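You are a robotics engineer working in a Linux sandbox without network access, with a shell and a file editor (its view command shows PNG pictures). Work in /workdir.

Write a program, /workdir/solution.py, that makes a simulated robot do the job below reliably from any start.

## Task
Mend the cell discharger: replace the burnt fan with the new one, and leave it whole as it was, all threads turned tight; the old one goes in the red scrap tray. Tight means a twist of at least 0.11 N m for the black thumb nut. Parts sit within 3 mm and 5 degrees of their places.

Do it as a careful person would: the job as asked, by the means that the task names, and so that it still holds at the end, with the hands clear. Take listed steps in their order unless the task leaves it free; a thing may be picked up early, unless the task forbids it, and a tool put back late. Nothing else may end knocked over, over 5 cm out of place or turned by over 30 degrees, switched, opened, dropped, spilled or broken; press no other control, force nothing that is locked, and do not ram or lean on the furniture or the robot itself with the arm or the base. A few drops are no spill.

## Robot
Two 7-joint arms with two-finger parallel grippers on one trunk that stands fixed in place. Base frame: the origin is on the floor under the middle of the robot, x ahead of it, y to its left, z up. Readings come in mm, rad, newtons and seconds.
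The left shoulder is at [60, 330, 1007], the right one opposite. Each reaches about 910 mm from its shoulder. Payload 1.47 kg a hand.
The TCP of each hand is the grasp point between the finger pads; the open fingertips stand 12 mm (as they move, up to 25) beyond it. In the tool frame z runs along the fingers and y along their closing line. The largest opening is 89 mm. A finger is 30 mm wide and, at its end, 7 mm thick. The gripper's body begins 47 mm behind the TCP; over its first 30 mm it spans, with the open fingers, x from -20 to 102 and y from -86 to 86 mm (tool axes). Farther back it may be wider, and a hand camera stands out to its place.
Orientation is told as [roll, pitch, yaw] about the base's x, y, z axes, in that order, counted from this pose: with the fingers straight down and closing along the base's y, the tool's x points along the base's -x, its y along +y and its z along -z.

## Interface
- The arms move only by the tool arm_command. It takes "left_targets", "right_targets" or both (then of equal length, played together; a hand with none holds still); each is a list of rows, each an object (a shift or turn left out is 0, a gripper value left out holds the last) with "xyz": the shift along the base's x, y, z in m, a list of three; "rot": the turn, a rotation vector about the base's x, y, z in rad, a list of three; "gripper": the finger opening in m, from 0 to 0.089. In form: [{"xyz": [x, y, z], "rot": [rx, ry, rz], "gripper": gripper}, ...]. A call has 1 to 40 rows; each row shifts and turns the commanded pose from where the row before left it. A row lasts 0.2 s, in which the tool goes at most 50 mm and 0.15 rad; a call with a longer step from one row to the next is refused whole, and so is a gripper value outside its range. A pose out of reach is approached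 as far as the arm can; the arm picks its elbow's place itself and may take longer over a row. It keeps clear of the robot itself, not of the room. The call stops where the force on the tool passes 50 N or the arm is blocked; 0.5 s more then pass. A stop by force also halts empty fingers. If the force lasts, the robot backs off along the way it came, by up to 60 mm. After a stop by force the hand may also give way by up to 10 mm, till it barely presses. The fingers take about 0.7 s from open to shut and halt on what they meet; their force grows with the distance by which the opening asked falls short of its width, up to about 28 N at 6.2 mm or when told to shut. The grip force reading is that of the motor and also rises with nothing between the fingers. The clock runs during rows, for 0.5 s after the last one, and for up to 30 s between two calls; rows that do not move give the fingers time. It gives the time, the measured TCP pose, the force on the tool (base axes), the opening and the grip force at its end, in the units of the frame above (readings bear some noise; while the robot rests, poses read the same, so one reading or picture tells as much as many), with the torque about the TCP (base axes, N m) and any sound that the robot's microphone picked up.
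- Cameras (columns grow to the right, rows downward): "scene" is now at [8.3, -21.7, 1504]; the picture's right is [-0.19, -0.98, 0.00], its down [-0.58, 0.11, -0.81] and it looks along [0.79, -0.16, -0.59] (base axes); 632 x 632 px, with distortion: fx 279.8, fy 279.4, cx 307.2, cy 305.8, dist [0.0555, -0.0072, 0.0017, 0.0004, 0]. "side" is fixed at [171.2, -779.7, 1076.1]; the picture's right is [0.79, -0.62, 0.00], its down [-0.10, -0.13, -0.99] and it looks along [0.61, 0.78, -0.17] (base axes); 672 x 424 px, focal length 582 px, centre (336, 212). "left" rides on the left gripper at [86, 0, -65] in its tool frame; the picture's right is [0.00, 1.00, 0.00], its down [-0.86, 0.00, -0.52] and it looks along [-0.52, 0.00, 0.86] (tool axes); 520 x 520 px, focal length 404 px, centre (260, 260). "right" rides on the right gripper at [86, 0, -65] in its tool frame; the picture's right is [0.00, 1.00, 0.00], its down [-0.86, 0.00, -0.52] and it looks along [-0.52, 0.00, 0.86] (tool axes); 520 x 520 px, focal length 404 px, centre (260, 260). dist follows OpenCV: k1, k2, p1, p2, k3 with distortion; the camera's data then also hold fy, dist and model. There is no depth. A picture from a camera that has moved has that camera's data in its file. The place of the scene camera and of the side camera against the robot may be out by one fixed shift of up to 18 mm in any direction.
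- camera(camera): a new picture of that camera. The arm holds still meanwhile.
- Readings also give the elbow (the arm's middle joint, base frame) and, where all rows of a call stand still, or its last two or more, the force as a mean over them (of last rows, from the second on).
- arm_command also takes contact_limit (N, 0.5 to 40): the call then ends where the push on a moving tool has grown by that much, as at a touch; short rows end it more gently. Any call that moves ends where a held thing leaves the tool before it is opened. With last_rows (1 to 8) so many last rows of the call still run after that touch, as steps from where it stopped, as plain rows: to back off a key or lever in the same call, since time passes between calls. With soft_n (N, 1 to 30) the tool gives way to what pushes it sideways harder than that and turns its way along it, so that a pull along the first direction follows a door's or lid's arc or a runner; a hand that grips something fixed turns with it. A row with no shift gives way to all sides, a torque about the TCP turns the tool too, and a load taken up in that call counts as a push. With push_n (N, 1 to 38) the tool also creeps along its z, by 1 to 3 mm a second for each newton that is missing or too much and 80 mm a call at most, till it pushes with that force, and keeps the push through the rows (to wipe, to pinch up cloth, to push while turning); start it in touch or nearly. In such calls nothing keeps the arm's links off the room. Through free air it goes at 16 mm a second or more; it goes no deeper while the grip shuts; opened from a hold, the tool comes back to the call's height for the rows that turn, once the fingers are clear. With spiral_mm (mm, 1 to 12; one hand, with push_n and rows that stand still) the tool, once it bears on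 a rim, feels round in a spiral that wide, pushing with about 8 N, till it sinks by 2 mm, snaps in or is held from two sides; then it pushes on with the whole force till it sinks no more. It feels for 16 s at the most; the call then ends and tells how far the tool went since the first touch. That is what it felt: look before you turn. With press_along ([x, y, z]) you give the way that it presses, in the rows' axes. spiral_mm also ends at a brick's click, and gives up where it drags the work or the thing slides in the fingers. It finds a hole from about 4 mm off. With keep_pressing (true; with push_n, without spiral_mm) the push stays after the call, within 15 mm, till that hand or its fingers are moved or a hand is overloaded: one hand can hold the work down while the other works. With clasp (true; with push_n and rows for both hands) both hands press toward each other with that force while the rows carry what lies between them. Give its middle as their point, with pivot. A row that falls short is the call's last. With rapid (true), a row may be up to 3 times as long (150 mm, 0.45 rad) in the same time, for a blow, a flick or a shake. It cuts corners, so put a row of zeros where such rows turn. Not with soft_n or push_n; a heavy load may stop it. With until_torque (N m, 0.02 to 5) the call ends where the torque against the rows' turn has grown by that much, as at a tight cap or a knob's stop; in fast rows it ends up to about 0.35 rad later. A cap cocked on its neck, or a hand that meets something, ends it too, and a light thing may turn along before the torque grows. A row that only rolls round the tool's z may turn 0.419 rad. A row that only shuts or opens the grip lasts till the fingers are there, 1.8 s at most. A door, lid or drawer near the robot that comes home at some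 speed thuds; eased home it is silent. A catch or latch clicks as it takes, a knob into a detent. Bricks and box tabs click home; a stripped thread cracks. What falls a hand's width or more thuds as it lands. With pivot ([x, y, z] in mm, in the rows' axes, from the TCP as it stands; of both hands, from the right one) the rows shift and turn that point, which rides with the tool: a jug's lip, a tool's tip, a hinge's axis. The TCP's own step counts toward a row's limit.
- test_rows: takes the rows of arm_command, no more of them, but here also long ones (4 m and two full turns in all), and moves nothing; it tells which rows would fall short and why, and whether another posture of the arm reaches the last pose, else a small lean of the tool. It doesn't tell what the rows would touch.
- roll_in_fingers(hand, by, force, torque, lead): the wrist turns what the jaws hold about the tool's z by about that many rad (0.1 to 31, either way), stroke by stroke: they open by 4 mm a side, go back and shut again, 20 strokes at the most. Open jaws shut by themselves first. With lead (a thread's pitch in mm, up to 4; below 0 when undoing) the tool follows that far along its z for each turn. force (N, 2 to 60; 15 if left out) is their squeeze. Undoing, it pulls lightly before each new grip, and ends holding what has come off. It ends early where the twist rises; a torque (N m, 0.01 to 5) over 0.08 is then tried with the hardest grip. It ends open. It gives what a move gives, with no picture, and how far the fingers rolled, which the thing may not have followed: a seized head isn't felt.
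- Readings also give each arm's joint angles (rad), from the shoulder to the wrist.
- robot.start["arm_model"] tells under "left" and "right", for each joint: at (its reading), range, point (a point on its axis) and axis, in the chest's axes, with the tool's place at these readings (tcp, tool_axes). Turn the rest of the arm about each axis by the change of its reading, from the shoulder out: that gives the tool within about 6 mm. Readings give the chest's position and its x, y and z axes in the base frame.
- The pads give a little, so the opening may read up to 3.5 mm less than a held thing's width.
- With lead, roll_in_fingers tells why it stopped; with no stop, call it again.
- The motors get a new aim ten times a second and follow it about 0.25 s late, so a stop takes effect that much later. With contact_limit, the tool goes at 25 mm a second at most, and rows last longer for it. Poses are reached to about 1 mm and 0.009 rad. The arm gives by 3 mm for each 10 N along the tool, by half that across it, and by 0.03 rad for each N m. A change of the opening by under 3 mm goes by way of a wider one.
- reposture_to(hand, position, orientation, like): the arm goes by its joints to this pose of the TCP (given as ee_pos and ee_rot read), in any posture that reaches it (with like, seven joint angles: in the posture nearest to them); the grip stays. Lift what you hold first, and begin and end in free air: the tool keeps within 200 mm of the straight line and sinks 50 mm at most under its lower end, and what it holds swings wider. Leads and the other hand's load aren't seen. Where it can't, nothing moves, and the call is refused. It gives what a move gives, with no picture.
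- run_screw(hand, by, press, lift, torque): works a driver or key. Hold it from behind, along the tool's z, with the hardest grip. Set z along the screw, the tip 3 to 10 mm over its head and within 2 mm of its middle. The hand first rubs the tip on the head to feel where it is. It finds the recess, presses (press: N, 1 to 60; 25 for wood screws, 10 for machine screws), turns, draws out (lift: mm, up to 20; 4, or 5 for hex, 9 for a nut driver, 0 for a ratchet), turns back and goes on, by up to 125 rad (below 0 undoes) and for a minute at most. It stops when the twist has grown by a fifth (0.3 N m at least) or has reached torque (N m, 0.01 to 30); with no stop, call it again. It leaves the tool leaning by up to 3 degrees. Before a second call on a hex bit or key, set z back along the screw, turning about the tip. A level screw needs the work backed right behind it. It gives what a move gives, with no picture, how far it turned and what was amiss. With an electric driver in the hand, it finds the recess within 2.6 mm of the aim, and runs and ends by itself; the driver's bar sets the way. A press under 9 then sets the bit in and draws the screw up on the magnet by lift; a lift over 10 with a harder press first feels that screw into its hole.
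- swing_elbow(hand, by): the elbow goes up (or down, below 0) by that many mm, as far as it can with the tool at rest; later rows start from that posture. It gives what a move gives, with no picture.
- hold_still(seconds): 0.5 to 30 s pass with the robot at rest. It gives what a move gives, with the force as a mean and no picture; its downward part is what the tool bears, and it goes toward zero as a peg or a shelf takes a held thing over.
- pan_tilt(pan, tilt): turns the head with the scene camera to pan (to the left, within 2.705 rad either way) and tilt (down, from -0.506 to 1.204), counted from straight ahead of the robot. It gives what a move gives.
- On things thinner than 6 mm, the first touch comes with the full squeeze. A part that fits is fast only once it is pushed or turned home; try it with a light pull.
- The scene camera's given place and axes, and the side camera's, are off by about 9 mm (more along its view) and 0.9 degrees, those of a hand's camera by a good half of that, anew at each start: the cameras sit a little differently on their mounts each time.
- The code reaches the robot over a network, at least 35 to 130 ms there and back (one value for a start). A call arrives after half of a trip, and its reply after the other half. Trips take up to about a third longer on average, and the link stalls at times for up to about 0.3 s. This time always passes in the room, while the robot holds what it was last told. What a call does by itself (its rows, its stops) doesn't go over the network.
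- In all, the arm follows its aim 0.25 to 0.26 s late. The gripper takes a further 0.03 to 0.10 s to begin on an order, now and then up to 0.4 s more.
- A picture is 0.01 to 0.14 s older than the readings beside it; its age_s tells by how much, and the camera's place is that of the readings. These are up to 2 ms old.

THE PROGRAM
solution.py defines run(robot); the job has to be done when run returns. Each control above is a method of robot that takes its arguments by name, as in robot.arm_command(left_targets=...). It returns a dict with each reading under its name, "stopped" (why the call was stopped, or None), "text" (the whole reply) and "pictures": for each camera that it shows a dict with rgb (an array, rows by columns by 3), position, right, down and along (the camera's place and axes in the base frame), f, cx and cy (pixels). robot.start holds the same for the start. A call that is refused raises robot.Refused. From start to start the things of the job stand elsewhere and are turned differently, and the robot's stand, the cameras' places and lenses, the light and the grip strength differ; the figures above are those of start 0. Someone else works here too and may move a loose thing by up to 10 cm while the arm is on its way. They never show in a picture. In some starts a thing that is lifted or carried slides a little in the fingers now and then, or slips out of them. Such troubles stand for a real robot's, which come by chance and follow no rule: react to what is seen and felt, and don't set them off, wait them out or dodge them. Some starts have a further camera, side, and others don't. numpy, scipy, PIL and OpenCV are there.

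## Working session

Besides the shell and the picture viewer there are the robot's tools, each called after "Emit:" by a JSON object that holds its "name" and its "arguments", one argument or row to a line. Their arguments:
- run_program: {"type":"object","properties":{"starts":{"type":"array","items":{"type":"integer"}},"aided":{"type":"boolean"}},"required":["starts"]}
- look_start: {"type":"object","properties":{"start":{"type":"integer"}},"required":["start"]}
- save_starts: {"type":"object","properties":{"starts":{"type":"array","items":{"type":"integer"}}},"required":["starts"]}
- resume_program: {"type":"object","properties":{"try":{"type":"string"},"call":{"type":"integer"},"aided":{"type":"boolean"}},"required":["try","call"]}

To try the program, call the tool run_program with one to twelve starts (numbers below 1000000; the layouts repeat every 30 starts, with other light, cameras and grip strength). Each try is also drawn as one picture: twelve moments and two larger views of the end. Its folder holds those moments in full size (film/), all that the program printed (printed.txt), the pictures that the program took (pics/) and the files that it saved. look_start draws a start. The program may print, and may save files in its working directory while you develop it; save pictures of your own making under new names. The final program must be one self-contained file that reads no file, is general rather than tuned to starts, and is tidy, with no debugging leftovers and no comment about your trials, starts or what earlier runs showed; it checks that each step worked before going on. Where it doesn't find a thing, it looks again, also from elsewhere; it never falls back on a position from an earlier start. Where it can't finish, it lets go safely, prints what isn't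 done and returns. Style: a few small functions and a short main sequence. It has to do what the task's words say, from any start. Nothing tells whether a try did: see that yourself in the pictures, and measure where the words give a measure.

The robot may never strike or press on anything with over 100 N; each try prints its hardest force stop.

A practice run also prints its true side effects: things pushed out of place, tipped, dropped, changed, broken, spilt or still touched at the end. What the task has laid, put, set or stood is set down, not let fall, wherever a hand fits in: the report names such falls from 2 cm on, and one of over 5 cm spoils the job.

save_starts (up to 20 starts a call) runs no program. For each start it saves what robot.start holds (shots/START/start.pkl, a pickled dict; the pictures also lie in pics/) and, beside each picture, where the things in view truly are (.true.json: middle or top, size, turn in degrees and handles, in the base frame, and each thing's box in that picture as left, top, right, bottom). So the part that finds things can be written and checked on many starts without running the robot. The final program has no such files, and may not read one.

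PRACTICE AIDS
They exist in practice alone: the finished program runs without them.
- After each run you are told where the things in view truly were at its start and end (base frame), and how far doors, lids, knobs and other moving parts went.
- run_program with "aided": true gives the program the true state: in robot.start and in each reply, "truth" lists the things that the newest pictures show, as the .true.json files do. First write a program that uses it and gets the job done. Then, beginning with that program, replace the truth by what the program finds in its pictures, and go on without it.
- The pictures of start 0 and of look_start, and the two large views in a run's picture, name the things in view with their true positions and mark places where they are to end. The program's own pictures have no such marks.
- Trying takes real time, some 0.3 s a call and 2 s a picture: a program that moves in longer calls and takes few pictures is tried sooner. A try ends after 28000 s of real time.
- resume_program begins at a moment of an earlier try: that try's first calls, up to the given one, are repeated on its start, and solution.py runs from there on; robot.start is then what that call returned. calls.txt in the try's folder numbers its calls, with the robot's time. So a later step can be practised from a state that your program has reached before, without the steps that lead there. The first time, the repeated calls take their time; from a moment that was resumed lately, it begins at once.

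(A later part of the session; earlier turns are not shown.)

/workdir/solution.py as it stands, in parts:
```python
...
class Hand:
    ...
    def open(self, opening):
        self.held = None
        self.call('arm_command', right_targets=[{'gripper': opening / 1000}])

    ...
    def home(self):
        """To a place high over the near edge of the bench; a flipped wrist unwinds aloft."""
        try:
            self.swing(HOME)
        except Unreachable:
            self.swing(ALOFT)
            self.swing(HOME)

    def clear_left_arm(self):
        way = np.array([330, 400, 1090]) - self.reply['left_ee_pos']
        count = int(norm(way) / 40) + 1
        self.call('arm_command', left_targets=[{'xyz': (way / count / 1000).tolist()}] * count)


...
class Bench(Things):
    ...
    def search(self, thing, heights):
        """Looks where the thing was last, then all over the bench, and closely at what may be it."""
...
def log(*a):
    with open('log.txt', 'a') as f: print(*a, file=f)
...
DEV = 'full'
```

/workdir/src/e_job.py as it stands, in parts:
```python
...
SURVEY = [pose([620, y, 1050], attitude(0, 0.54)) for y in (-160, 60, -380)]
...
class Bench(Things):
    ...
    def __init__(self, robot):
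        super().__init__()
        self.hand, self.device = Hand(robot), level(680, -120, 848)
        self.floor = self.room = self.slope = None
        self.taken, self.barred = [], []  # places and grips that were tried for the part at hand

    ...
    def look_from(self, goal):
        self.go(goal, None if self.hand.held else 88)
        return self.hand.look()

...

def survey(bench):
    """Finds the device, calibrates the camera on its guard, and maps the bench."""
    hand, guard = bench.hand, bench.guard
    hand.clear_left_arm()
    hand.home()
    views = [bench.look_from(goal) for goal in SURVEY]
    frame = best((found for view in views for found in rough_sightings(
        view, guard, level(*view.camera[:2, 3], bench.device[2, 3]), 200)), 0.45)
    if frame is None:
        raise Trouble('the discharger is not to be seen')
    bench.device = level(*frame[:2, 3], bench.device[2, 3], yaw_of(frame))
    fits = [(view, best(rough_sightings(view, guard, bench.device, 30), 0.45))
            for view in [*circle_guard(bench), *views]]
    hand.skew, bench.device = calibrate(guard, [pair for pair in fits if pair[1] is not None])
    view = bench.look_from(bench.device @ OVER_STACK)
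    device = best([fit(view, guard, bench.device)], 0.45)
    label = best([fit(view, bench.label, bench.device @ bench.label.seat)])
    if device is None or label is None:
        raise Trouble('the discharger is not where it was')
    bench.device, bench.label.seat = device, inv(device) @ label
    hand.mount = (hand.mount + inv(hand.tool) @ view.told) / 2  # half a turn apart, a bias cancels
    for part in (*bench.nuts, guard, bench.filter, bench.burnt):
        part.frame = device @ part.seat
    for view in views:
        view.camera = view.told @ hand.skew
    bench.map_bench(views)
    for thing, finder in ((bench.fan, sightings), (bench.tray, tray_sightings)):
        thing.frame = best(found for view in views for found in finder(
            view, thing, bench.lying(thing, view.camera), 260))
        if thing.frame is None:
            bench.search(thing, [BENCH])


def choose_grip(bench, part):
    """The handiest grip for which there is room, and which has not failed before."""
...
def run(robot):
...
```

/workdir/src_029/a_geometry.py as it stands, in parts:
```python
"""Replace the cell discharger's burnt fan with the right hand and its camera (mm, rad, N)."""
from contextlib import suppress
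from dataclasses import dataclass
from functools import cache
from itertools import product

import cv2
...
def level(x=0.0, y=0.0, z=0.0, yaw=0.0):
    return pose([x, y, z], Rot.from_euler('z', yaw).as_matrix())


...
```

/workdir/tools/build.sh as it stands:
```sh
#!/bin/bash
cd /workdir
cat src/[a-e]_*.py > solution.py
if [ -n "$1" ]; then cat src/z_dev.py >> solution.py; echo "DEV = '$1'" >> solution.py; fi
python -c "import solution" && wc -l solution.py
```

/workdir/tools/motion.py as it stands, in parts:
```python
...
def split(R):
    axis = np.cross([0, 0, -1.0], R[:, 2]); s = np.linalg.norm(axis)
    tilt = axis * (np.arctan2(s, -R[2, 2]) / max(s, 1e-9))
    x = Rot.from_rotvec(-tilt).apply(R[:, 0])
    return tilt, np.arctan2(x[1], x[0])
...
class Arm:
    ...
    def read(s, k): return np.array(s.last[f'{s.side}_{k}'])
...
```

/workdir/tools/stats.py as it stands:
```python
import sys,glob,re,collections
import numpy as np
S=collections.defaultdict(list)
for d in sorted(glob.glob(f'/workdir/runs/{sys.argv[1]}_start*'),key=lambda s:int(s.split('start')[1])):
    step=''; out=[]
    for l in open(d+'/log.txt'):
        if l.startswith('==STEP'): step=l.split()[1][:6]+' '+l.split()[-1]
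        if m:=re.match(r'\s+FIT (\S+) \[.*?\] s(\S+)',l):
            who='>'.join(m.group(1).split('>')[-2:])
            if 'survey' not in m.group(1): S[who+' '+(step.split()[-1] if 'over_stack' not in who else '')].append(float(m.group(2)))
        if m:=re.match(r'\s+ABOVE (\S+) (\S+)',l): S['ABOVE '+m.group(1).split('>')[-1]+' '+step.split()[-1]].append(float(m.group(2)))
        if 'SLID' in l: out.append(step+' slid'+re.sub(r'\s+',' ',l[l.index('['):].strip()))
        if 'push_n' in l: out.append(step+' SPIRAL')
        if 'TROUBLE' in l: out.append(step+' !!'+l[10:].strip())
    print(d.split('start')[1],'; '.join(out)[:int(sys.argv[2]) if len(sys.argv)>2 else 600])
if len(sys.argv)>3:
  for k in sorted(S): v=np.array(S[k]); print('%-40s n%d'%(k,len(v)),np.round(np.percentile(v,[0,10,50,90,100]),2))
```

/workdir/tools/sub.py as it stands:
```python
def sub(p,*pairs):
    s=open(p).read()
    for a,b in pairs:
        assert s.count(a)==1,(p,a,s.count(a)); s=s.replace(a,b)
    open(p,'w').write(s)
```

Emit:
{"name": "run_program", "arguments": {
  "starts": [257,300,11,301,304,306,309,310,314,317,318,328]
}}

```text
start 257: the program ran to its end; ended at 1318 s after 428 calls; force stops 0; side effects: none; picture: runs/030_start257/film.png
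truly, at the start (base frame, mm): cell discharger middle [633.0, -17.0, 798.0], turned -95.0 degrees; new fan middle [671.0, -176.0, 750.0], turned 109.0 degrees; dust filter middle [631.0, -42.0, 836.0], turned -95.0 degrees; fan guard middle [631.0, -42.0, 844.0], turned -95.0 degrees; black thumb nut middle [613.0, -20.0, 855.0], turned -95.0 degrees; black thumb nut middle [649.0, -64.0, 855.0], turned -95.0 degrees; burnt fan middle [631.0, -42.0, 822.0], turned -95.0 degrees; scrap top [659.0, 175.0, 744.0], turned -82.0 degrees; red scrap tray middle [659.0, 175.0, 754.0], turned -82.0 degrees
truly, at the end (base frame, mm): cell discharger middle [632.0, -18.0, 798.0], turned -95.0 degrees; new fan middle [630.0, -43.0, 822.0], turned -95.0 degrees; dust filter middle [630.0, -42.0, 836.0], turned -95.0 degrees; fan guard middle [630.0, -43.0, 844.0], turned -95.0 degrees; black thumb nut middle [612.0, -21.0, 855.0], turned 38.0 degrees; black thumb nut middle [648.0, -64.0, 855.0], turned 55.0 degrees; burnt fan middle [661.0, 177.0, 754.0], turned -50.0 degrees; scrap top [659.0, 175.0, 744.0], turned -82.0 degrees; discharger leaflet middle [899.0, -267.0, 873.0], turned -90.0 degrees
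screw_on: the thumb nut left the fingers

start 300: the program ran to its end; ended at 1263 s after 368 calls; force stops 0; side effects: none; picture: runs/030_start300/film.png
truly, at the start (base frame, mm): cell discharger middle [678.0, -58.0, 798.0], turned -95.0 degrees; new fan middle [793.0, -269.0, 750.0], turned 75.0 degrees; dust filter middle [676.0, -83.0, 836.0], turned -95.0 degrees; fan guard middle [676.0, -83.0, 844.0], turned -95.0 degrees; black thumb nut middle [658.0, -61.0, 855.0], turned -95.0 degrees; black thumb nut middle [694.0, -104.0, 855.0], turned -95.0 degrees; burnt fan middle [676.0, -83.0, 822.0], turned -95.0 degrees; scrap top [703.0, 132.0, 744.0], turned -68.0 degrees; red scrap tray middle [703.0, 132.0, 754.0], turned -68.0 degrees
truly, at the end (base frame, mm): cell discharger middle [677.0, -58.0, 798.0], turned -95.0 degrees; new fan middle [675.0, -83.0, 822.0], turned -95.0 degrees; dust filter middle [674.0, -83.0, 836.0], turned -95.0 degrees; fan guard middle [675.0, -83.0, 844.0], turned -95.0 degrees; black thumb nut middle [656.0, -62.0, 855.0], turned 31.0 degrees; black thumb nut middle [693.0, -105.0, 855.0], turned -14.0 degrees; burnt fan middle [705.0, 133.0, 754.0], turned -55.0 degrees; scrap top [703.0, 132.0, 744.0], turned -68.0 degrees; discharger leaflet middle [949.0, -267.0, 873.0], turned -90.0 degrees

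start 11: the program ran to its end; ended at 1249 s after 377 calls; force stops 0; side effects: none; picture: runs/030_start11/film.png
truly, at the start (base frame, mm): cell discharger middle [656.0, -98.0, 798.0], turned -91.0 degrees; new fan middle [611.0, -266.0, 750.0], turned 140.0 degrees; dust filter middle [655.0, -123.0, 836.0], turned -91.0 degrees; fan guard middle [655.0, -123.0, 844.0], turned -91.0 degrees; black thumb nut middle [636.0, -102.0, 855.0], turned -91.0 degrees; black thumb nut middle [675.0, -143.0, 855.0], turned -91.0 degrees; burnt fan middle [655.0, -123.0, 822.0], turned -91.0 degrees; scrap top [636.0, 127.0, 744.0], turned -85.0 degrees; red scrap tray middle [636.0, 127.0, 754.0], turned -85.0 degrees
truly, at the end (base frame, mm): cell discharger middle [649.0, -97.0, 798.0], turned -88.0 degrees; new fan middle [651.0, -122.0, 822.0], turned -88.0 degrees; dust filter middle [650.0, -122.0, 836.0], turned -88.0 degrees; fan guard middle [650.0, -122.0, 844.0], turned -88.0 degrees; black thumb nut middle [629.0, -102.0, 855.0], turned 65.0 degrees; black thumb nut middle [671.0, -141.0, 855.0], turned 29.0 degrees; burnt fan middle [638.0, 130.0, 754.0], turned -52.0 degrees; scrap top [636.0, 127.0, 744.0], turned -85.0 degrees; discharger leaflet middle [899.0, -317.0, 873.0], turned -90.0 degrees

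start 301: the program ran to its end; ended at 1249 s after 367 calls; force stops 0; side effects: none; picture: runs/030_start301/film.png
truly, at the start (base frame, mm): cell discharger middle [703.0, -94.0, 798.0], turned -94.0 degrees; new fan middle [730.0, -284.0, 750.0], turned -132.0 degrees; dust filter middle [701.0, -119.0, 836.0], turned -94.0 degrees; fan guard middle [701.0, -119.0, 844.0], turned -94.0 degrees; black thumb nut middle [682.0, -98.0, 855.0], turned -94.0 degrees; black thumb nut middle [719.0, -141.0, 855.0], turned -94.0 degrees; burnt fan middle [701.0, -119.0, 822.0], turned -94.0 degrees; scrap top [739.0, 125.0, 744.0], turned -75.0 degrees; red scrap tray middle [739.0, 125.0, 754.0], turned -75.0 degrees
truly, at the end (base frame, mm): cell discharger middle [701.0, -95.0, 798.0], turned -95.0 degrees; new fan middle [699.0, -120.0, 822.0], turned -95.0 degrees; dust filter middle [699.0, -120.0, 836.0], turned -95.0 degrees; fan guard middle [699.0, -120.0, 844.0], turned -95.0 degrees; black thumb nut middle [681.0, -98.0, 855.0], turned 72.0 degrees; black thumb nut middle [717.0, -141.0, 855.0], turned -41.0 degrees; burnt fan middle [742.0, 126.0, 754.0], turned -56.0 degrees; scrap top [739.0, 125.0, 744.0], turned -75.0 degrees
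take_off: the thumb nut left the fingers

start 304: the program ran to its end; ended at 1266 s after 388 calls; force stops 0; side effects: none; picture: runs/030_start304/film.png
truly, at the start (base frame, mm): cell discharger middle [698.0, -203.0, 798.0], turned -92.0 degrees; new fan middle [565.0, -313.0, 750.0], turned 62.0 degrees; dust filter middle [698.0, -228.0, 836.0], turned -92.0 degrees; fan guard middle [698.0, -228.0, 844.0], turned -92.0 degrees; black thumb nut middle [678.0, -207.0, 855.0], turned -92.0 degrees; black thumb nut middle [717.0, -248.0, 855.0], turned -92.0 degrees; burnt fan middle [698.0, -228.0, 822.0], turned -92.0 degrees; scrap top [645.0, 14.0, 744.0], turned -86.0 degrees; red scrap tray middle [645.0, 14.0, 754.0], turned -86.0 degrees
truly, at the end (base frame, mm): cell discharger middle [695.0, -205.0, 798.0], turned -90.0 degrees; new fan middle [696.0, -230.0, 822.0], turned -91.0 degrees; dust filter middle [695.0, -229.0, 836.0], turned -91.0 degrees; fan guard middle [695.0, -230.0, 844.0], turned -91.0 degrees; black thumb nut middle [675.0, -210.0, 855.0], turned -5.0 degrees; black thumb nut middle [715.0, -250.0, 855.0], turned -116.0 degrees; burnt fan middle [648.0, 15.0, 754.0], turned -60.0 degrees; scrap top [645.0, 14.0, 744.0], turned -86.0 degrees; red scrap tray middle [645.0, 14.0, 754.0], turned -86.0 degrees; discharger leaflet middle [899.0, -417.0, 873.0], turned -90.0 degrees; new carbon filter middle [881.0, -136.0, 745.0], turned 20.0 degrees
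take_off: the thumb nut left the fingers

start 306: the program ran to its end; ended at 1238 s after 347 calls; force stops 0; side effects: none; picture: runs/030_start306/film.png
truly, at the start (base frame, mm): cell discharger middle [641.0, -77.0, 798.0], turned -106.0 degrees; new fan middle [685.0, -265.0, 750.0], turned -19.0 degrees; dust filter middle [634.0, -101.0, 836.0], turned -106.0 degrees; fan guard middle [634.0, -101.0, 844.0], turned -106.0 degrees; black thumb nut middle [620.0, -76.0, 855.0], turned -106.0 degrees; black thumb nut middle [648.0, -126.0, 855.0], turned -106.0 degrees; burnt fan middle [634.0, -101.0, 822.0], turned -106.0 degrees; scrap top [687.0, 119.0, 744.0], turned -98.0 degrees
truly, at the end (base frame, mm): cell discharger middle [636.0, -77.0, 798.0], turned -103.0 degrees; new fan middle [631.0, -102.0, 822.0], turned -103.0 degrees; dust filter middle [631.0, -102.0, 836.0], turned -103.0 degrees; fan guard middle [630.0, -101.0, 844.0], turned -103.0 degrees; black thumb nut middle [616.0, -77.0, 855.0], turned 45.0 degrees; black thumb nut middle [646.0, -125.0, 855.0], turned -45.0 degrees; burnt fan middle [690.0, 121.0, 754.0], turned -54.0 degrees; scrap top [687.0, 119.0, 744.0], turned -98.0 degrees; discharger leaflet middle [899.0, -317.0, 873.0], turned -90.0 degrees

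start 309: the program ran to its end; ended at 1250 s after 353 calls; force stops 0; side effects: none; picture: runs/030_start309/film.png
truly, at the start (base frame, mm): cell discharger middle [666.0, -114.0, 798.0], turned -104.0 degrees; new fan middle [751.0, -258.0, 750.0], turned -178.0 degrees; dust filter middle [660.0, -139.0, 836.0], turned -104.0 degrees; fan guard middle [660.0, -139.0, 844.0], turned -104.0 degrees; black thumb nut middle [645.0, -115.0, 855.0], turned -104.0 degrees; black thumb nut middle [675.0, -163.0, 855.0], turned -104.0 degrees; burnt fan middle [660.0, -139.0, 822.0], turned -104.0 degrees; scrap top [636.0, 125.0, 744.0], turned -94.0 degrees; red scrap tray middle [636.0, 125.0, 754.0], turned -94.0 degrees
truly, at the end (base frame, mm): cell discharger middle [665.0, -115.0, 798.0], turned -104.0 degrees; new fan middle [659.0, -139.0, 822.0], turned -104.0 degrees; dust filter middle [659.0, -139.0, 836.0], turned -104.0 degrees; fan guard middle [659.0, -139.0, 844.0], turned -104.0 degrees; black thumb nut middle [645.0, -115.0, 855.0], turned 77.0 degrees; black thumb nut middle [674.0, -163.0, 855.0], turned 48.0 degrees; burnt fan middle [639.0, 126.0, 754.0], turned -52.0 degrees; scrap top [636.0, 125.0, 744.0], turned -94.0 degrees; discharger leaflet middle [899.0, -317.0, 873.0], turned -90.0 degrees

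start 310: the program ran to its end; ended at 1316 s after 373 calls; force stops 0; side effects: none; picture: runs/030_start310/film.png
truly, at the start (base frame, mm): cell discharger middle [676.0, -41.0, 798.0], turned -113.0 degrees; new fan middle [694.0, -268.0, 750.0], turned -171.0 degrees; dust filter middle [667.0, -64.0, 836.0], turned -113.0 degrees; fan guard middle [667.0, -64.0, 844.0], turned -113.0 degrees; black thumb nut middle [656.0, -37.0, 855.0], turned -113.0 degrees; black thumb nut middle [677.0, -90.0, 855.0], turned -113.0 degrees; burnt fan middle [667.0, -64.0, 822.0], turned -113.0 degrees; scrap top [722.0, 169.0, 744.0], turned -93.0 degrees; red scrap tray middle [722.0, 169.0, 754.0], turned -93.0 degrees
truly, at the end (base frame, mm): cell discharger middle [668.0, -46.0, 798.0], turned -110.0 degrees; new fan middle [660.0, -70.0, 822.0], turned -110.0 degrees; dust filter middle [660.0, -70.0, 836.0], turned -110.0 degrees; fan guard middle [660.0, -70.0, 844.0], turned -110.0 degrees; black thumb nut middle [647.0, -44.0, 855.0], turned 64.0 degrees; black thumb nut middle [671.0, -96.0, 855.0], turned 26.0 degrees; burnt fan middle [724.0, 170.0, 754.0], turned -53.0 degrees; scrap top [722.0, 169.0, 744.0], turned -93.0 degrees; discharger leaflet middle [949.0, -267.0, 873.0], turned -90.0 degrees
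put_on: the dust filter is not as it was seen

start 314: the program ran to its end; ended at 1273 s after 380 calls; force stops 0; side effects: none; picture: runs/030_start314/film.png
truly, at the start (base frame, mm): cell discharger middle [662.0, -81.0, 798.0], turned -82.0 degrees; new fan middle [778.0, -64.0, 750.0], turned 98.0 degrees; dust filter middle [666.0, -106.0, 836.0], turned -82.0 degrees; fan guard middle [666.0, -106.0, 844.0], turned -82.0 degrees; black thumb nut middle [643.0, -89.0, 855.0], turned -82.0 degrees; black thumb nut middle [688.0, -123.0, 855.0], turned -82.0 degrees; burnt fan middle [666.0, -106.0, 822.0], turned -82.0 degrees; scrap top [725.0, 101.0, 744.0], turned -74.0 degrees; discharger leaflet middle [947.0, -269.0, 873.0], turned -90.0 degrees
truly, at the end (base frame, mm): cell discharger middle [664.0, -85.0, 798.0], turned -84.0 degrees; new fan middle [667.0, -110.0, 822.0], turned -84.0 degrees; dust filter middle [667.0, -109.0, 836.0], turned -84.0 degrees; fan guard middle [667.0, -110.0, 844.0], turned -84.0 degrees; black thumb nut middle [644.0, -92.0, 855.0], turned 2.0 degrees; black thumb nut middle [688.0, -127.0, 855.0], turned -137.0 degrees; burnt fan middle [728.0, 102.0, 754.0], turned -57.0 degrees; scrap top [725.0, 101.0, 744.0], turned -74.0 degrees; discharger leaflet middle [947.0, -269.0, 873.0], turned -90.0 degrees

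start 317: the program ran to its end; ended at 1277 s after 360 calls; force stops 0; side effects: none; picture: runs/030_start317/film.png
truly, at the start (base frame, mm): cell discharger middle [633.0, -17.0, 798.0], turned -95.0 degrees; new fan middle [671.0, -176.0, 750.0], turned 109.0 degrees; dust filter middle [631.0, -42.0, 836.0], turned -95.0 degrees; fan guard middle [631.0, -42.0, 844.0], turned -95.0 degrees; black thumb nut middle [613.0, -20.0, 855.0], turned -95.0 degrees; black thumb nut middle [649.0, -64.0, 855.0], turned -95.0 degrees; burnt fan middle [631.0, -42.0, 822.0], turned -95.0 degrees; scrap top [659.0, 175.0, 744.0], turned -82.0 degrees
truly, at the end (base frame, mm): cell discharger middle [633.0, -22.0, 798.0], turned -97.0 degrees; new fan middle [630.0, -48.0, 822.0], turned -96.0 degrees; dust filter middle [630.0, -47.0, 836.0], turned -96.0 degrees; fan guard middle [630.0, -47.0, 844.0], turned -96.0 degrees; black thumb nut middle [612.0, -25.0, 855.0], turned 46.0 degrees; black thumb nut middle [647.0, -69.0, 855.0], turned -17.0 degrees; burnt fan middle [661.0, 177.0, 754.0], turned -50.0 degrees; scrap top [659.0, 175.0, 744.0], turned -82.0 degrees; discharger leaflet middle [899.0, -267.0, 873.0], turned -90.0 degrees

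start 318: the program ran to its end; ended at 1330 s after 406 calls; force stops 0; side effects: none; picture: runs/030_start318/film.png
truly, at the start (base frame, mm): cell discharger middle [664.0, -239.0, 798.0], turned -101.0 degrees; new fan middle [641.0, -430.0, 750.0], turned 151.0 degrees; dust filter middle [660.0, -264.0, 836.0], turned -101.0 degrees; fan guard middle [660.0, -264.0, 844.0], turned -101.0 degrees; black thumb nut middle [644.0, -241.0, 855.0], turned -101.0 degrees; black thumb nut middle [675.0, -288.0, 855.0], turned -101.0 degrees; burnt fan middle [660.0, -264.0, 822.0], turned -101.0 degrees; scrap top [628.0, -34.0, 744.0], turned -96.0 degrees; red scrap tray middle [628.0, -34.0, 754.0], turned -96.0 degrees
truly, at the end (base frame, mm): cell discharger middle [663.0, -244.0, 798.0], turned -104.0 degrees; new fan middle [657.0, -268.0, 822.0], turned -104.0 degrees; dust filter middle [658.0, -269.0, 836.0], turned -104.0 degrees; fan guard middle [658.0, -269.0, 844.0], turned -104.0 degrees; black thumb nut middle [643.0, -244.0, 855.0], turned -18.0 degrees; black thumb nut middle [672.0, -292.0, 855.0], turned -148.0 degrees; burnt fan middle [632.0, -34.0, 754.0], turned -63.0 degrees; scrap top [628.0, -34.0, 744.0], turned -96.0 degrees; red scrap tray middle [628.0, -34.0, 754.0], turned -96.0 degrees; discharger leaflet middle [899.0, -417.0, 873.0], turned -90.0 degrees; new carbon filter middle [881.0, -136.0, 745.0], turned 20.0 degrees
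put_on: the dust filter is not as it was seen

start 328: the program ran to its end; ended at 1216 s after 348 calls; force stops 0; side effects: none; picture: runs/030_start328/film.png
truly, at the start (base frame, mm): cell discharger middle [739.0, -208.0, 798.0], turned -100.0 degrees; new fan middle [688.0, -384.0, 750.0], turned -56.0 degrees; dust filter middle [735.0, -233.0, 836.0], turned -100.0 degrees; fan guard middle [735.0, -233.0, 844.0], turned -100.0 degrees; black thumb nut middle [719.0, -210.0, 855.0], turned -100.0 degrees; black thumb nut middle [751.0, -256.0, 855.0], turned -100.0 degrees; burnt fan middle [735.0, -233.0, 822.0], turned -100.0 degrees; scrap top [782.0, 12.0, 744.0], turned -81.0 degrees; red scrap tray middle [782.0, 12.0, 754.0], turned -81.0 degrees
truly, at the end (base frame, mm): cell discharger middle [737.0, -208.0, 798.0], turned -100.0 degrees; new fan middle [733.0, -233.0, 822.0], turned -100.0 degrees; dust filter middle [734.0, -232.0, 836.0], turned -100.0 degrees; fan guard middle [733.0, -232.0, 844.0], turned -100.0 degrees; black thumb nut middle [717.0, -210.0, 855.0], turned 49.0 degrees; black thumb nut middle [749.0, -256.0, 855.0], turned -93.0 degrees; burnt fan middle [785.0, 14.0, 754.0], turned -65.0 degrees; scrap top [782.0, 12.0, 744.0], turned -81.0 degrees; red scrap tray middle [782.0, 12.0, 754.0], turned -81.0 degrees
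screw_on: the thumb nut is not as it was seen
```

```bash
cd /workdir && python tools/stats.py 030 400 | sed 's/slid\[[^]]*\]/slid/g'; echo; cat runs/030_start*/log.txt | grep -o "heard: [a-z ]*" | sed 's/ stopped.*//' | sort | uniq -c; grep -h "tighten" runs/030_start318/log.txt | cut -c1-420; echo; cat runs/030_start*/log.txt | grep tighten | grep "torque=0.2" | sed 's/.* t [0-9.]* //' | sed 's/[0-9]\+\.[0-9]* rad/X rad/' | cut -c1-160 | sort | uniq -c; ls v | head -50
```

```text
11 take_o nut slid; put_on fan slid; put_on fan SPIRAL; put_on filter SPIRAL; put_on guard SPIRAL; screw_ nut SPIRAL; screw_ nut SPIRAL
257 take_o nut slid; take_o nut slid; put_on fan slid; screw_ nut !!the thumb nut left the fingers; screw_ nut slid
300 take_o nut slid; take_o nut slid; put_on guard SPIRAL
301 take_o nut !!the thumb nut left the fingers; take_o nut slid; put_on guard SPIRAL; screw_ nut slid
304 take_o nut slid; take_o nut !!the thumb nut left the fingers; put_on fan SPIRAL; put_on filter SPIRAL; screw_ nut SPIRAL; screw_ nut slid; screw_ nut SPIRAL
306 take_o nut slid; take_o nut slid; put_on guard SPIRAL; screw_ nut SPIRAL; screw_ nut SPIRAL; screw_ nut slid
309 take_o nut slid; take_o nut slid
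310 take_o nut slid; take_o nut slid; take_o guard slid; take_o filter slid; put_on fan slid; put_on fan SPIRAL; put_on filter !!the dust filter is not as it was seen; put_on guard SPIRAL; screw_ nut SPIRAL; screw_ nut SPIRAL
314 take_o nut slid; put_on fan slid; screw_ nut SPIRAL; screw_ nut slid
317 take_o nut slid; put_on fan SPIRAL; put_on filter slid; screw_ nut SPIRAL; screw_ nut SPIRAL
318 take_o nut slid; take_o nut slid; put_on fan SPIRAL; put_on filter !!the dust filter is not as it was seen; put_on filter SPIRAL; screw_ nut SPIRAL; screw_ nut slid
328 take_o nut slid; screw_ nut !!the thumb nut is not as it was seen; screw_ nut SPIRAL

      1 heard: thud
#345 screw_on>tighten>roll by=31 torque=0.15 [673.8, -292.7, 878.2] [0.014, -0.002, 0.124] F [0.0, -1.1, -0.6] o 30.7 j -0.5 0.3 2.9 t 985.1 fingers rolled: 18.5
#346 screw_on>tighten>roll by=31 torque=0.15 [673.4, -292.4, 875.7] [0.002, -0.003, 0.112] F [-0.2, 0.0, 0.3] o 30.7 j -0.5 0.3 2.9 t 1053.9 fingers rolled: 18.85
#347 screw_on>tighten>roll by=31 torque=0.15 [672.2, -292.0, 875.8] [-0.005, 0.0, 2.56] F [0.4, -0.3, -0.2] o 29.0 j -0.1 0.1 0.6 t 1078.0 fingers rolled: 1.71 stopped: the twist at the wrist rose to the torque asked for
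#348 screw_on>tighten>roll by=0.8 torque=0.2 [672.3, -291.9, 875.8] [-0.005, 0.0, 2.536] F [0.1, 0.0, 0.3] o 29.0 j -0.1 0.1 0.6 t 1089.4 fingers rolled: 0.017 stopped: the twist at the wrist rose to the torque asked for
#395 screw_on>tighten>roll by=31 torque=0.15 [643.7, -244.0, 878.8] [0.007, 0.003, 0.11] F [-0.3, -0.1, -0.3] o 28.8 j -0.5 0.3 3.0 t 1215.4 fingers rolled: 18.5
#396 screw_on>tighten>roll by=31 torque=0.15 [642.9, -244.2, 877.8] [0.007, -0.014, 0.107] F [-0.2, 0.9, 0.6] o 28.8 j -0.5 0.3 3.0 t 1284.8 fingers rolled: 18.85
#397 screw_on>tighten>roll by=31 torque=0.15 [643.0, -244.1, 878.0] [-0.007, 0.011, -2.871] F [0.1, -0.4, 0.6] o 28.8 j 0.1 -0.0 -0.1 t 1308.1 fingers rolled: 0.681 stopped: the twist at the wrist rose to the torque asked for
#398 screw_on>tighten>roll by=0.8 torque=0.2 [643.0, -244.0, 878.0] [-0.002, 0.011, -3.067] F [0.0, -0.2, -0.4] o 28.8 j 0.0 -0.0 0.1 t 1319.6 fingers rolled: 0.035 stopped: the twist at the wrist rose to the torque asked for

      1 fingers rolled: 0.0 stopped: the twist at the wrist rose to the torque asked for
     11 fingers rolled: 0.017 stopped: the twist at the wrist rose to the torque asked for
      8 fingers rolled: 0.035 stopped: the twist at the wrist rose to the torque asked for
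      1 fingers rolled: 0.175 stopped: the twist at the wrist rose to the torque asked for
      2 fingers rolled: 0.279 stopped: the twist at the wrist rose to the torque asked for
      1 fingers rolled: 0.349 stopped: the twist at the wrist rose to the torque asked for
a.png
b.png
board.png
c1.pkl
cal0.pkl
side0.png
side1.png
```

View /workdir/runs/030_start318/film.png

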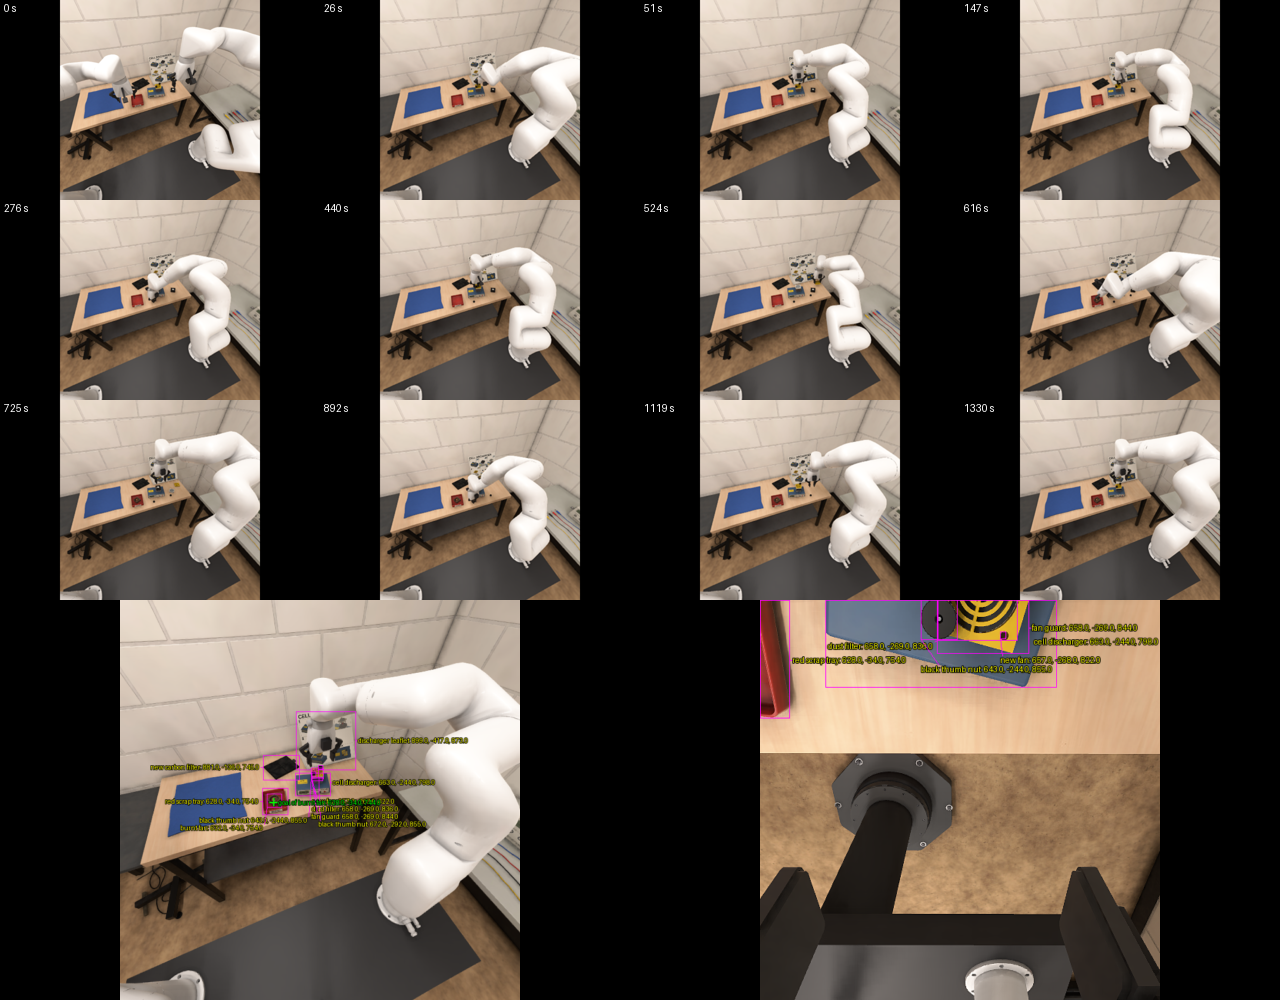

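View /workdir/v/board.png

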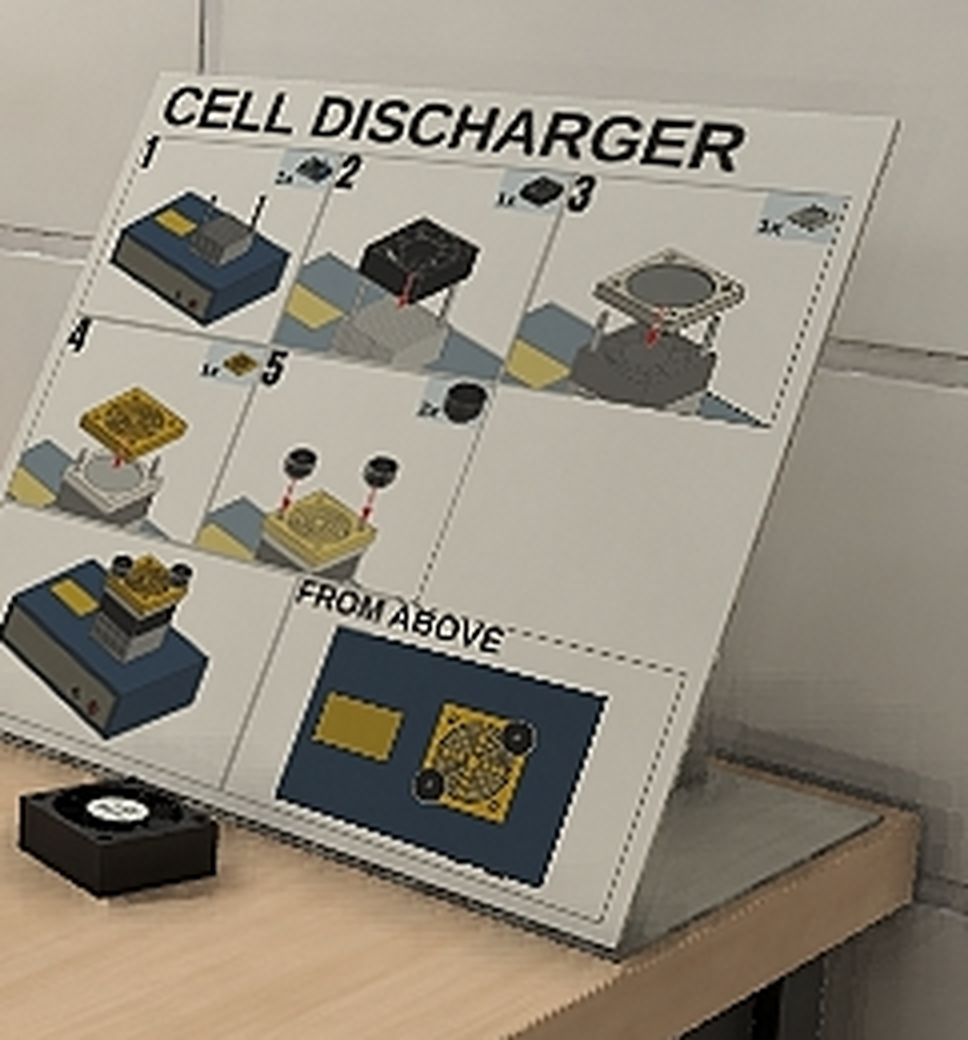

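```bash
cd /workdir && tools/build.sh && python - <<'EOF'
import ast,re
src=open('solution.py').read(); t=ast.parse(src)
names=[n.id for n in ast.walk(t) if isinstance(n,ast.Name) and isinstance(n.ctx,ast.Load)]+[n.attr for n in ast.walk(t) if isinstance(n,ast.Attribute) and isinstance(n.ctx,ast.Load)]
for n in ast.walk(t):
    if isinstance(n,(ast.Import,ast.ImportFrom)):
        for a in n.names:
            if (a.asname or a.name) not in names: print('unused import',a.name)
    if isinstance(n,(ast.FunctionDef,ast.ClassDef)) and n.name not in names and not n.name.startswith('__'): print('unused def',n.name)
    if isinstance(n,ast.Name) and isinstance(n.ctx,ast.Store) and n.id not in names and n.id!='_': print('unused var',n.id,n.lineno)
print(sorted(((n.end_lineno-n.lineno+1,n.name) for n in ast.walk(t) if isinstance(n,ast.FunctionDef)),reverse=True)[:8])
print([l for l in src.split('\n') if re.search(r'open\(|pickle|truth|start \d|trial|debug|print',l)])
EOF
tail -c 300 solution.py | cat -A | tail -4
```

```text
1026 solution.py
unused def run
[(31, 'survey'), (28, 'search'), (21, 'trace'), (19, 'pick_up'), (19, 'calibrate'), (18, 'over_stack'), (18, '__init__'), (17, 'slip_on')]
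['    """The fan\'s frame turned so that its print stands as the burnt fan\'s did."""', '    def open(self, opening):', '            self.open(part.width + 14)', '    hand.open(part.width + 10)', '            return hand.open(part.width + 12)', "            print(f'{step.__name__}: {trouble}')", '        hand.open(88)', "        print('Not done:', step.__name__, *(part.name for part in parts))"]
        steps.pop(0)$
    withdraw(bench)$
    for step, *parts in steps:$
        print('Not done:', step.__name__, *(part.name for part in parts))$
```

```bash
cd /workdir && cat > /tmp/p.py <<'EOF'
import sys; sys.path.insert(0,'tools')
from sub import sub
sub('src/a_geometry.py',
('''"""Replace the cell discharger's burnt fan with the right hand and its camera (mm, rad, N)."""
''','''"""Replace the cell discharger's burnt fan with the right hand and its camera (mm, rad, N).

The thumb nuts, the guard and the filter come off the two studs and wait on the bench. The burnt fan
goes into the tray, and the stack is built up again on the new fan. The sequence is in run().
"""
'''))
sub('src/e_job.py',
("""        self.hand, self.device = Hand(robot), level(680, -120, 848)
""","""        self.hand, self.device = Hand(robot), level(z=848)  # a rough height, till the device is seen
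"""),
('''def survey(bench):
    """Finds the device, calibrates the camera on its guard, and maps the bench."""
    hand, guard = bench.hand, bench.guard
    hand.clear_left_arm()
    hand.home()
    views = [bench.look_from(goal) for goal in SURVEY]
''','''def find_device(bench, views):
    """Finds the device in the views, and calibrates the camera on its guard."""
    hand, guard = bench.hand, bench.guard
'''),
('''    for part in (*bench.nuts, guard, bench.filter, bench.burnt):
        part.frame = device @ part.seat
    for view in views:
        view.camera = view.told @ hand.skew
''','''    for part in (*bench.nuts, guard, bench.filter, bench.burnt):
        part.frame = device @ part.seat


def survey(bench):
    """Finds the device, the free room, the new fan and the tray."""
    bench.hand.clear_left_arm()
    bench.hand.home()
    views = [bench.look_from(goal) for goal in SURVEY]
    find_device(bench, views)
    for view in views:
        view.camera = view.told @ bench.hand.skew
'''))
EOF
python /tmp/p.py; tools/build.sh; rm -rf src_031; cp -r src src_031; cp solution.py final_031.py; awk 'length>105' solution.py; sed -n '/^def circle_guard/,/^def choose_grip/p' solution.py; grep -c "DEV\|log(" solution.py
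```

```text
1035 solution.py
def circle_guard(bench):
    """Pictures of the guard from several sides, slants and offsets."""
    for turn, lean, roll, side in ((0, 0.5, 0, 45), (1.2, 0.15, 0, 0), (0.4, 0.2, -0.3, -30),
                                   (-0.4, 0.2, 0.3, 30), (-1.2, 0.15, 0, 0), (0, 0.1, 0, -40)):
        axes = attitude(turn, lean, roll)
        yield bench.look_from(bench.device @ pose(axes @ [0, side, -68], axes))


def rough_sightings(view, guard, around, radius):
    """Fits of the guard at several heights, since the camera is not yet calibrated."""
    return [found for height in (0, -6, 6, -12, 12)
            for found in sightings(view, guard, raised(around, height), radius, LOOSE)]


def find_device(bench, views):
    """Finds the device in the views, and calibrates the camera on its guard."""
    hand, guard = bench.hand, bench.guard
    frame = best((found for view in views for found in rough_sightings(
        view, guard, level(*view.camera[:2, 3], bench.device[2, 3]), 200)), 0.45)
    if frame is None:
        raise Trouble('the discharger is not to be seen')
    bench.device = level(*frame[:2, 3], bench.device[2, 3], yaw_of(frame))
    fits = [(view, best(rough_sightings(view, guard, bench.device, 30), 0.45))
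            for view in [*circle_guard(bench), *views]]
    hand.skew, bench.device = calibrate(guard, [pair for pair in fits if pair[1] is not None])
    view = bench.look_from(bench.device @ OVER_STACK)
    device = best([fit(view, guard, bench.device)], 0.45)
    label = best([fit(view, bench.label, bench.device @ bench.label.seat)])
    if device is None or label is None:
        raise Trouble('the discharger is not where it was')
    bench.device, bench.label.seat = device, inv(device) @ label
    hand.mount = (hand.mount + inv(hand.tool) @ view.told) / 2  # half a turn apart, a bias cancels
    for part in (*bench.nuts, guard, bench.filter, bench.burnt):
        part.frame = device @ part.seat


def survey(bench):
    """Finds the device, the free room, the new fan and the tray."""
    bench.hand.clear_left_arm()
    bench.hand.home()
    views = [bench.look_from(goal) for goal in SURVEY]
    find_device(bench, views)
    for view in views:
        view.camera = view.told @ bench.hand.skew
    bench.map_bench(views)
    for thing, finder in ((bench.fan, sightings), (bench.tray, tray_sightings)):
        thing.frame = best(found for view in views for found in finder(
            view, thing, bench.lying(thing, view.camera), 260))
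        if thing.frame is None:
            bench.search(thing, [BENCH])


def choose_grip(bench, part):
1
```

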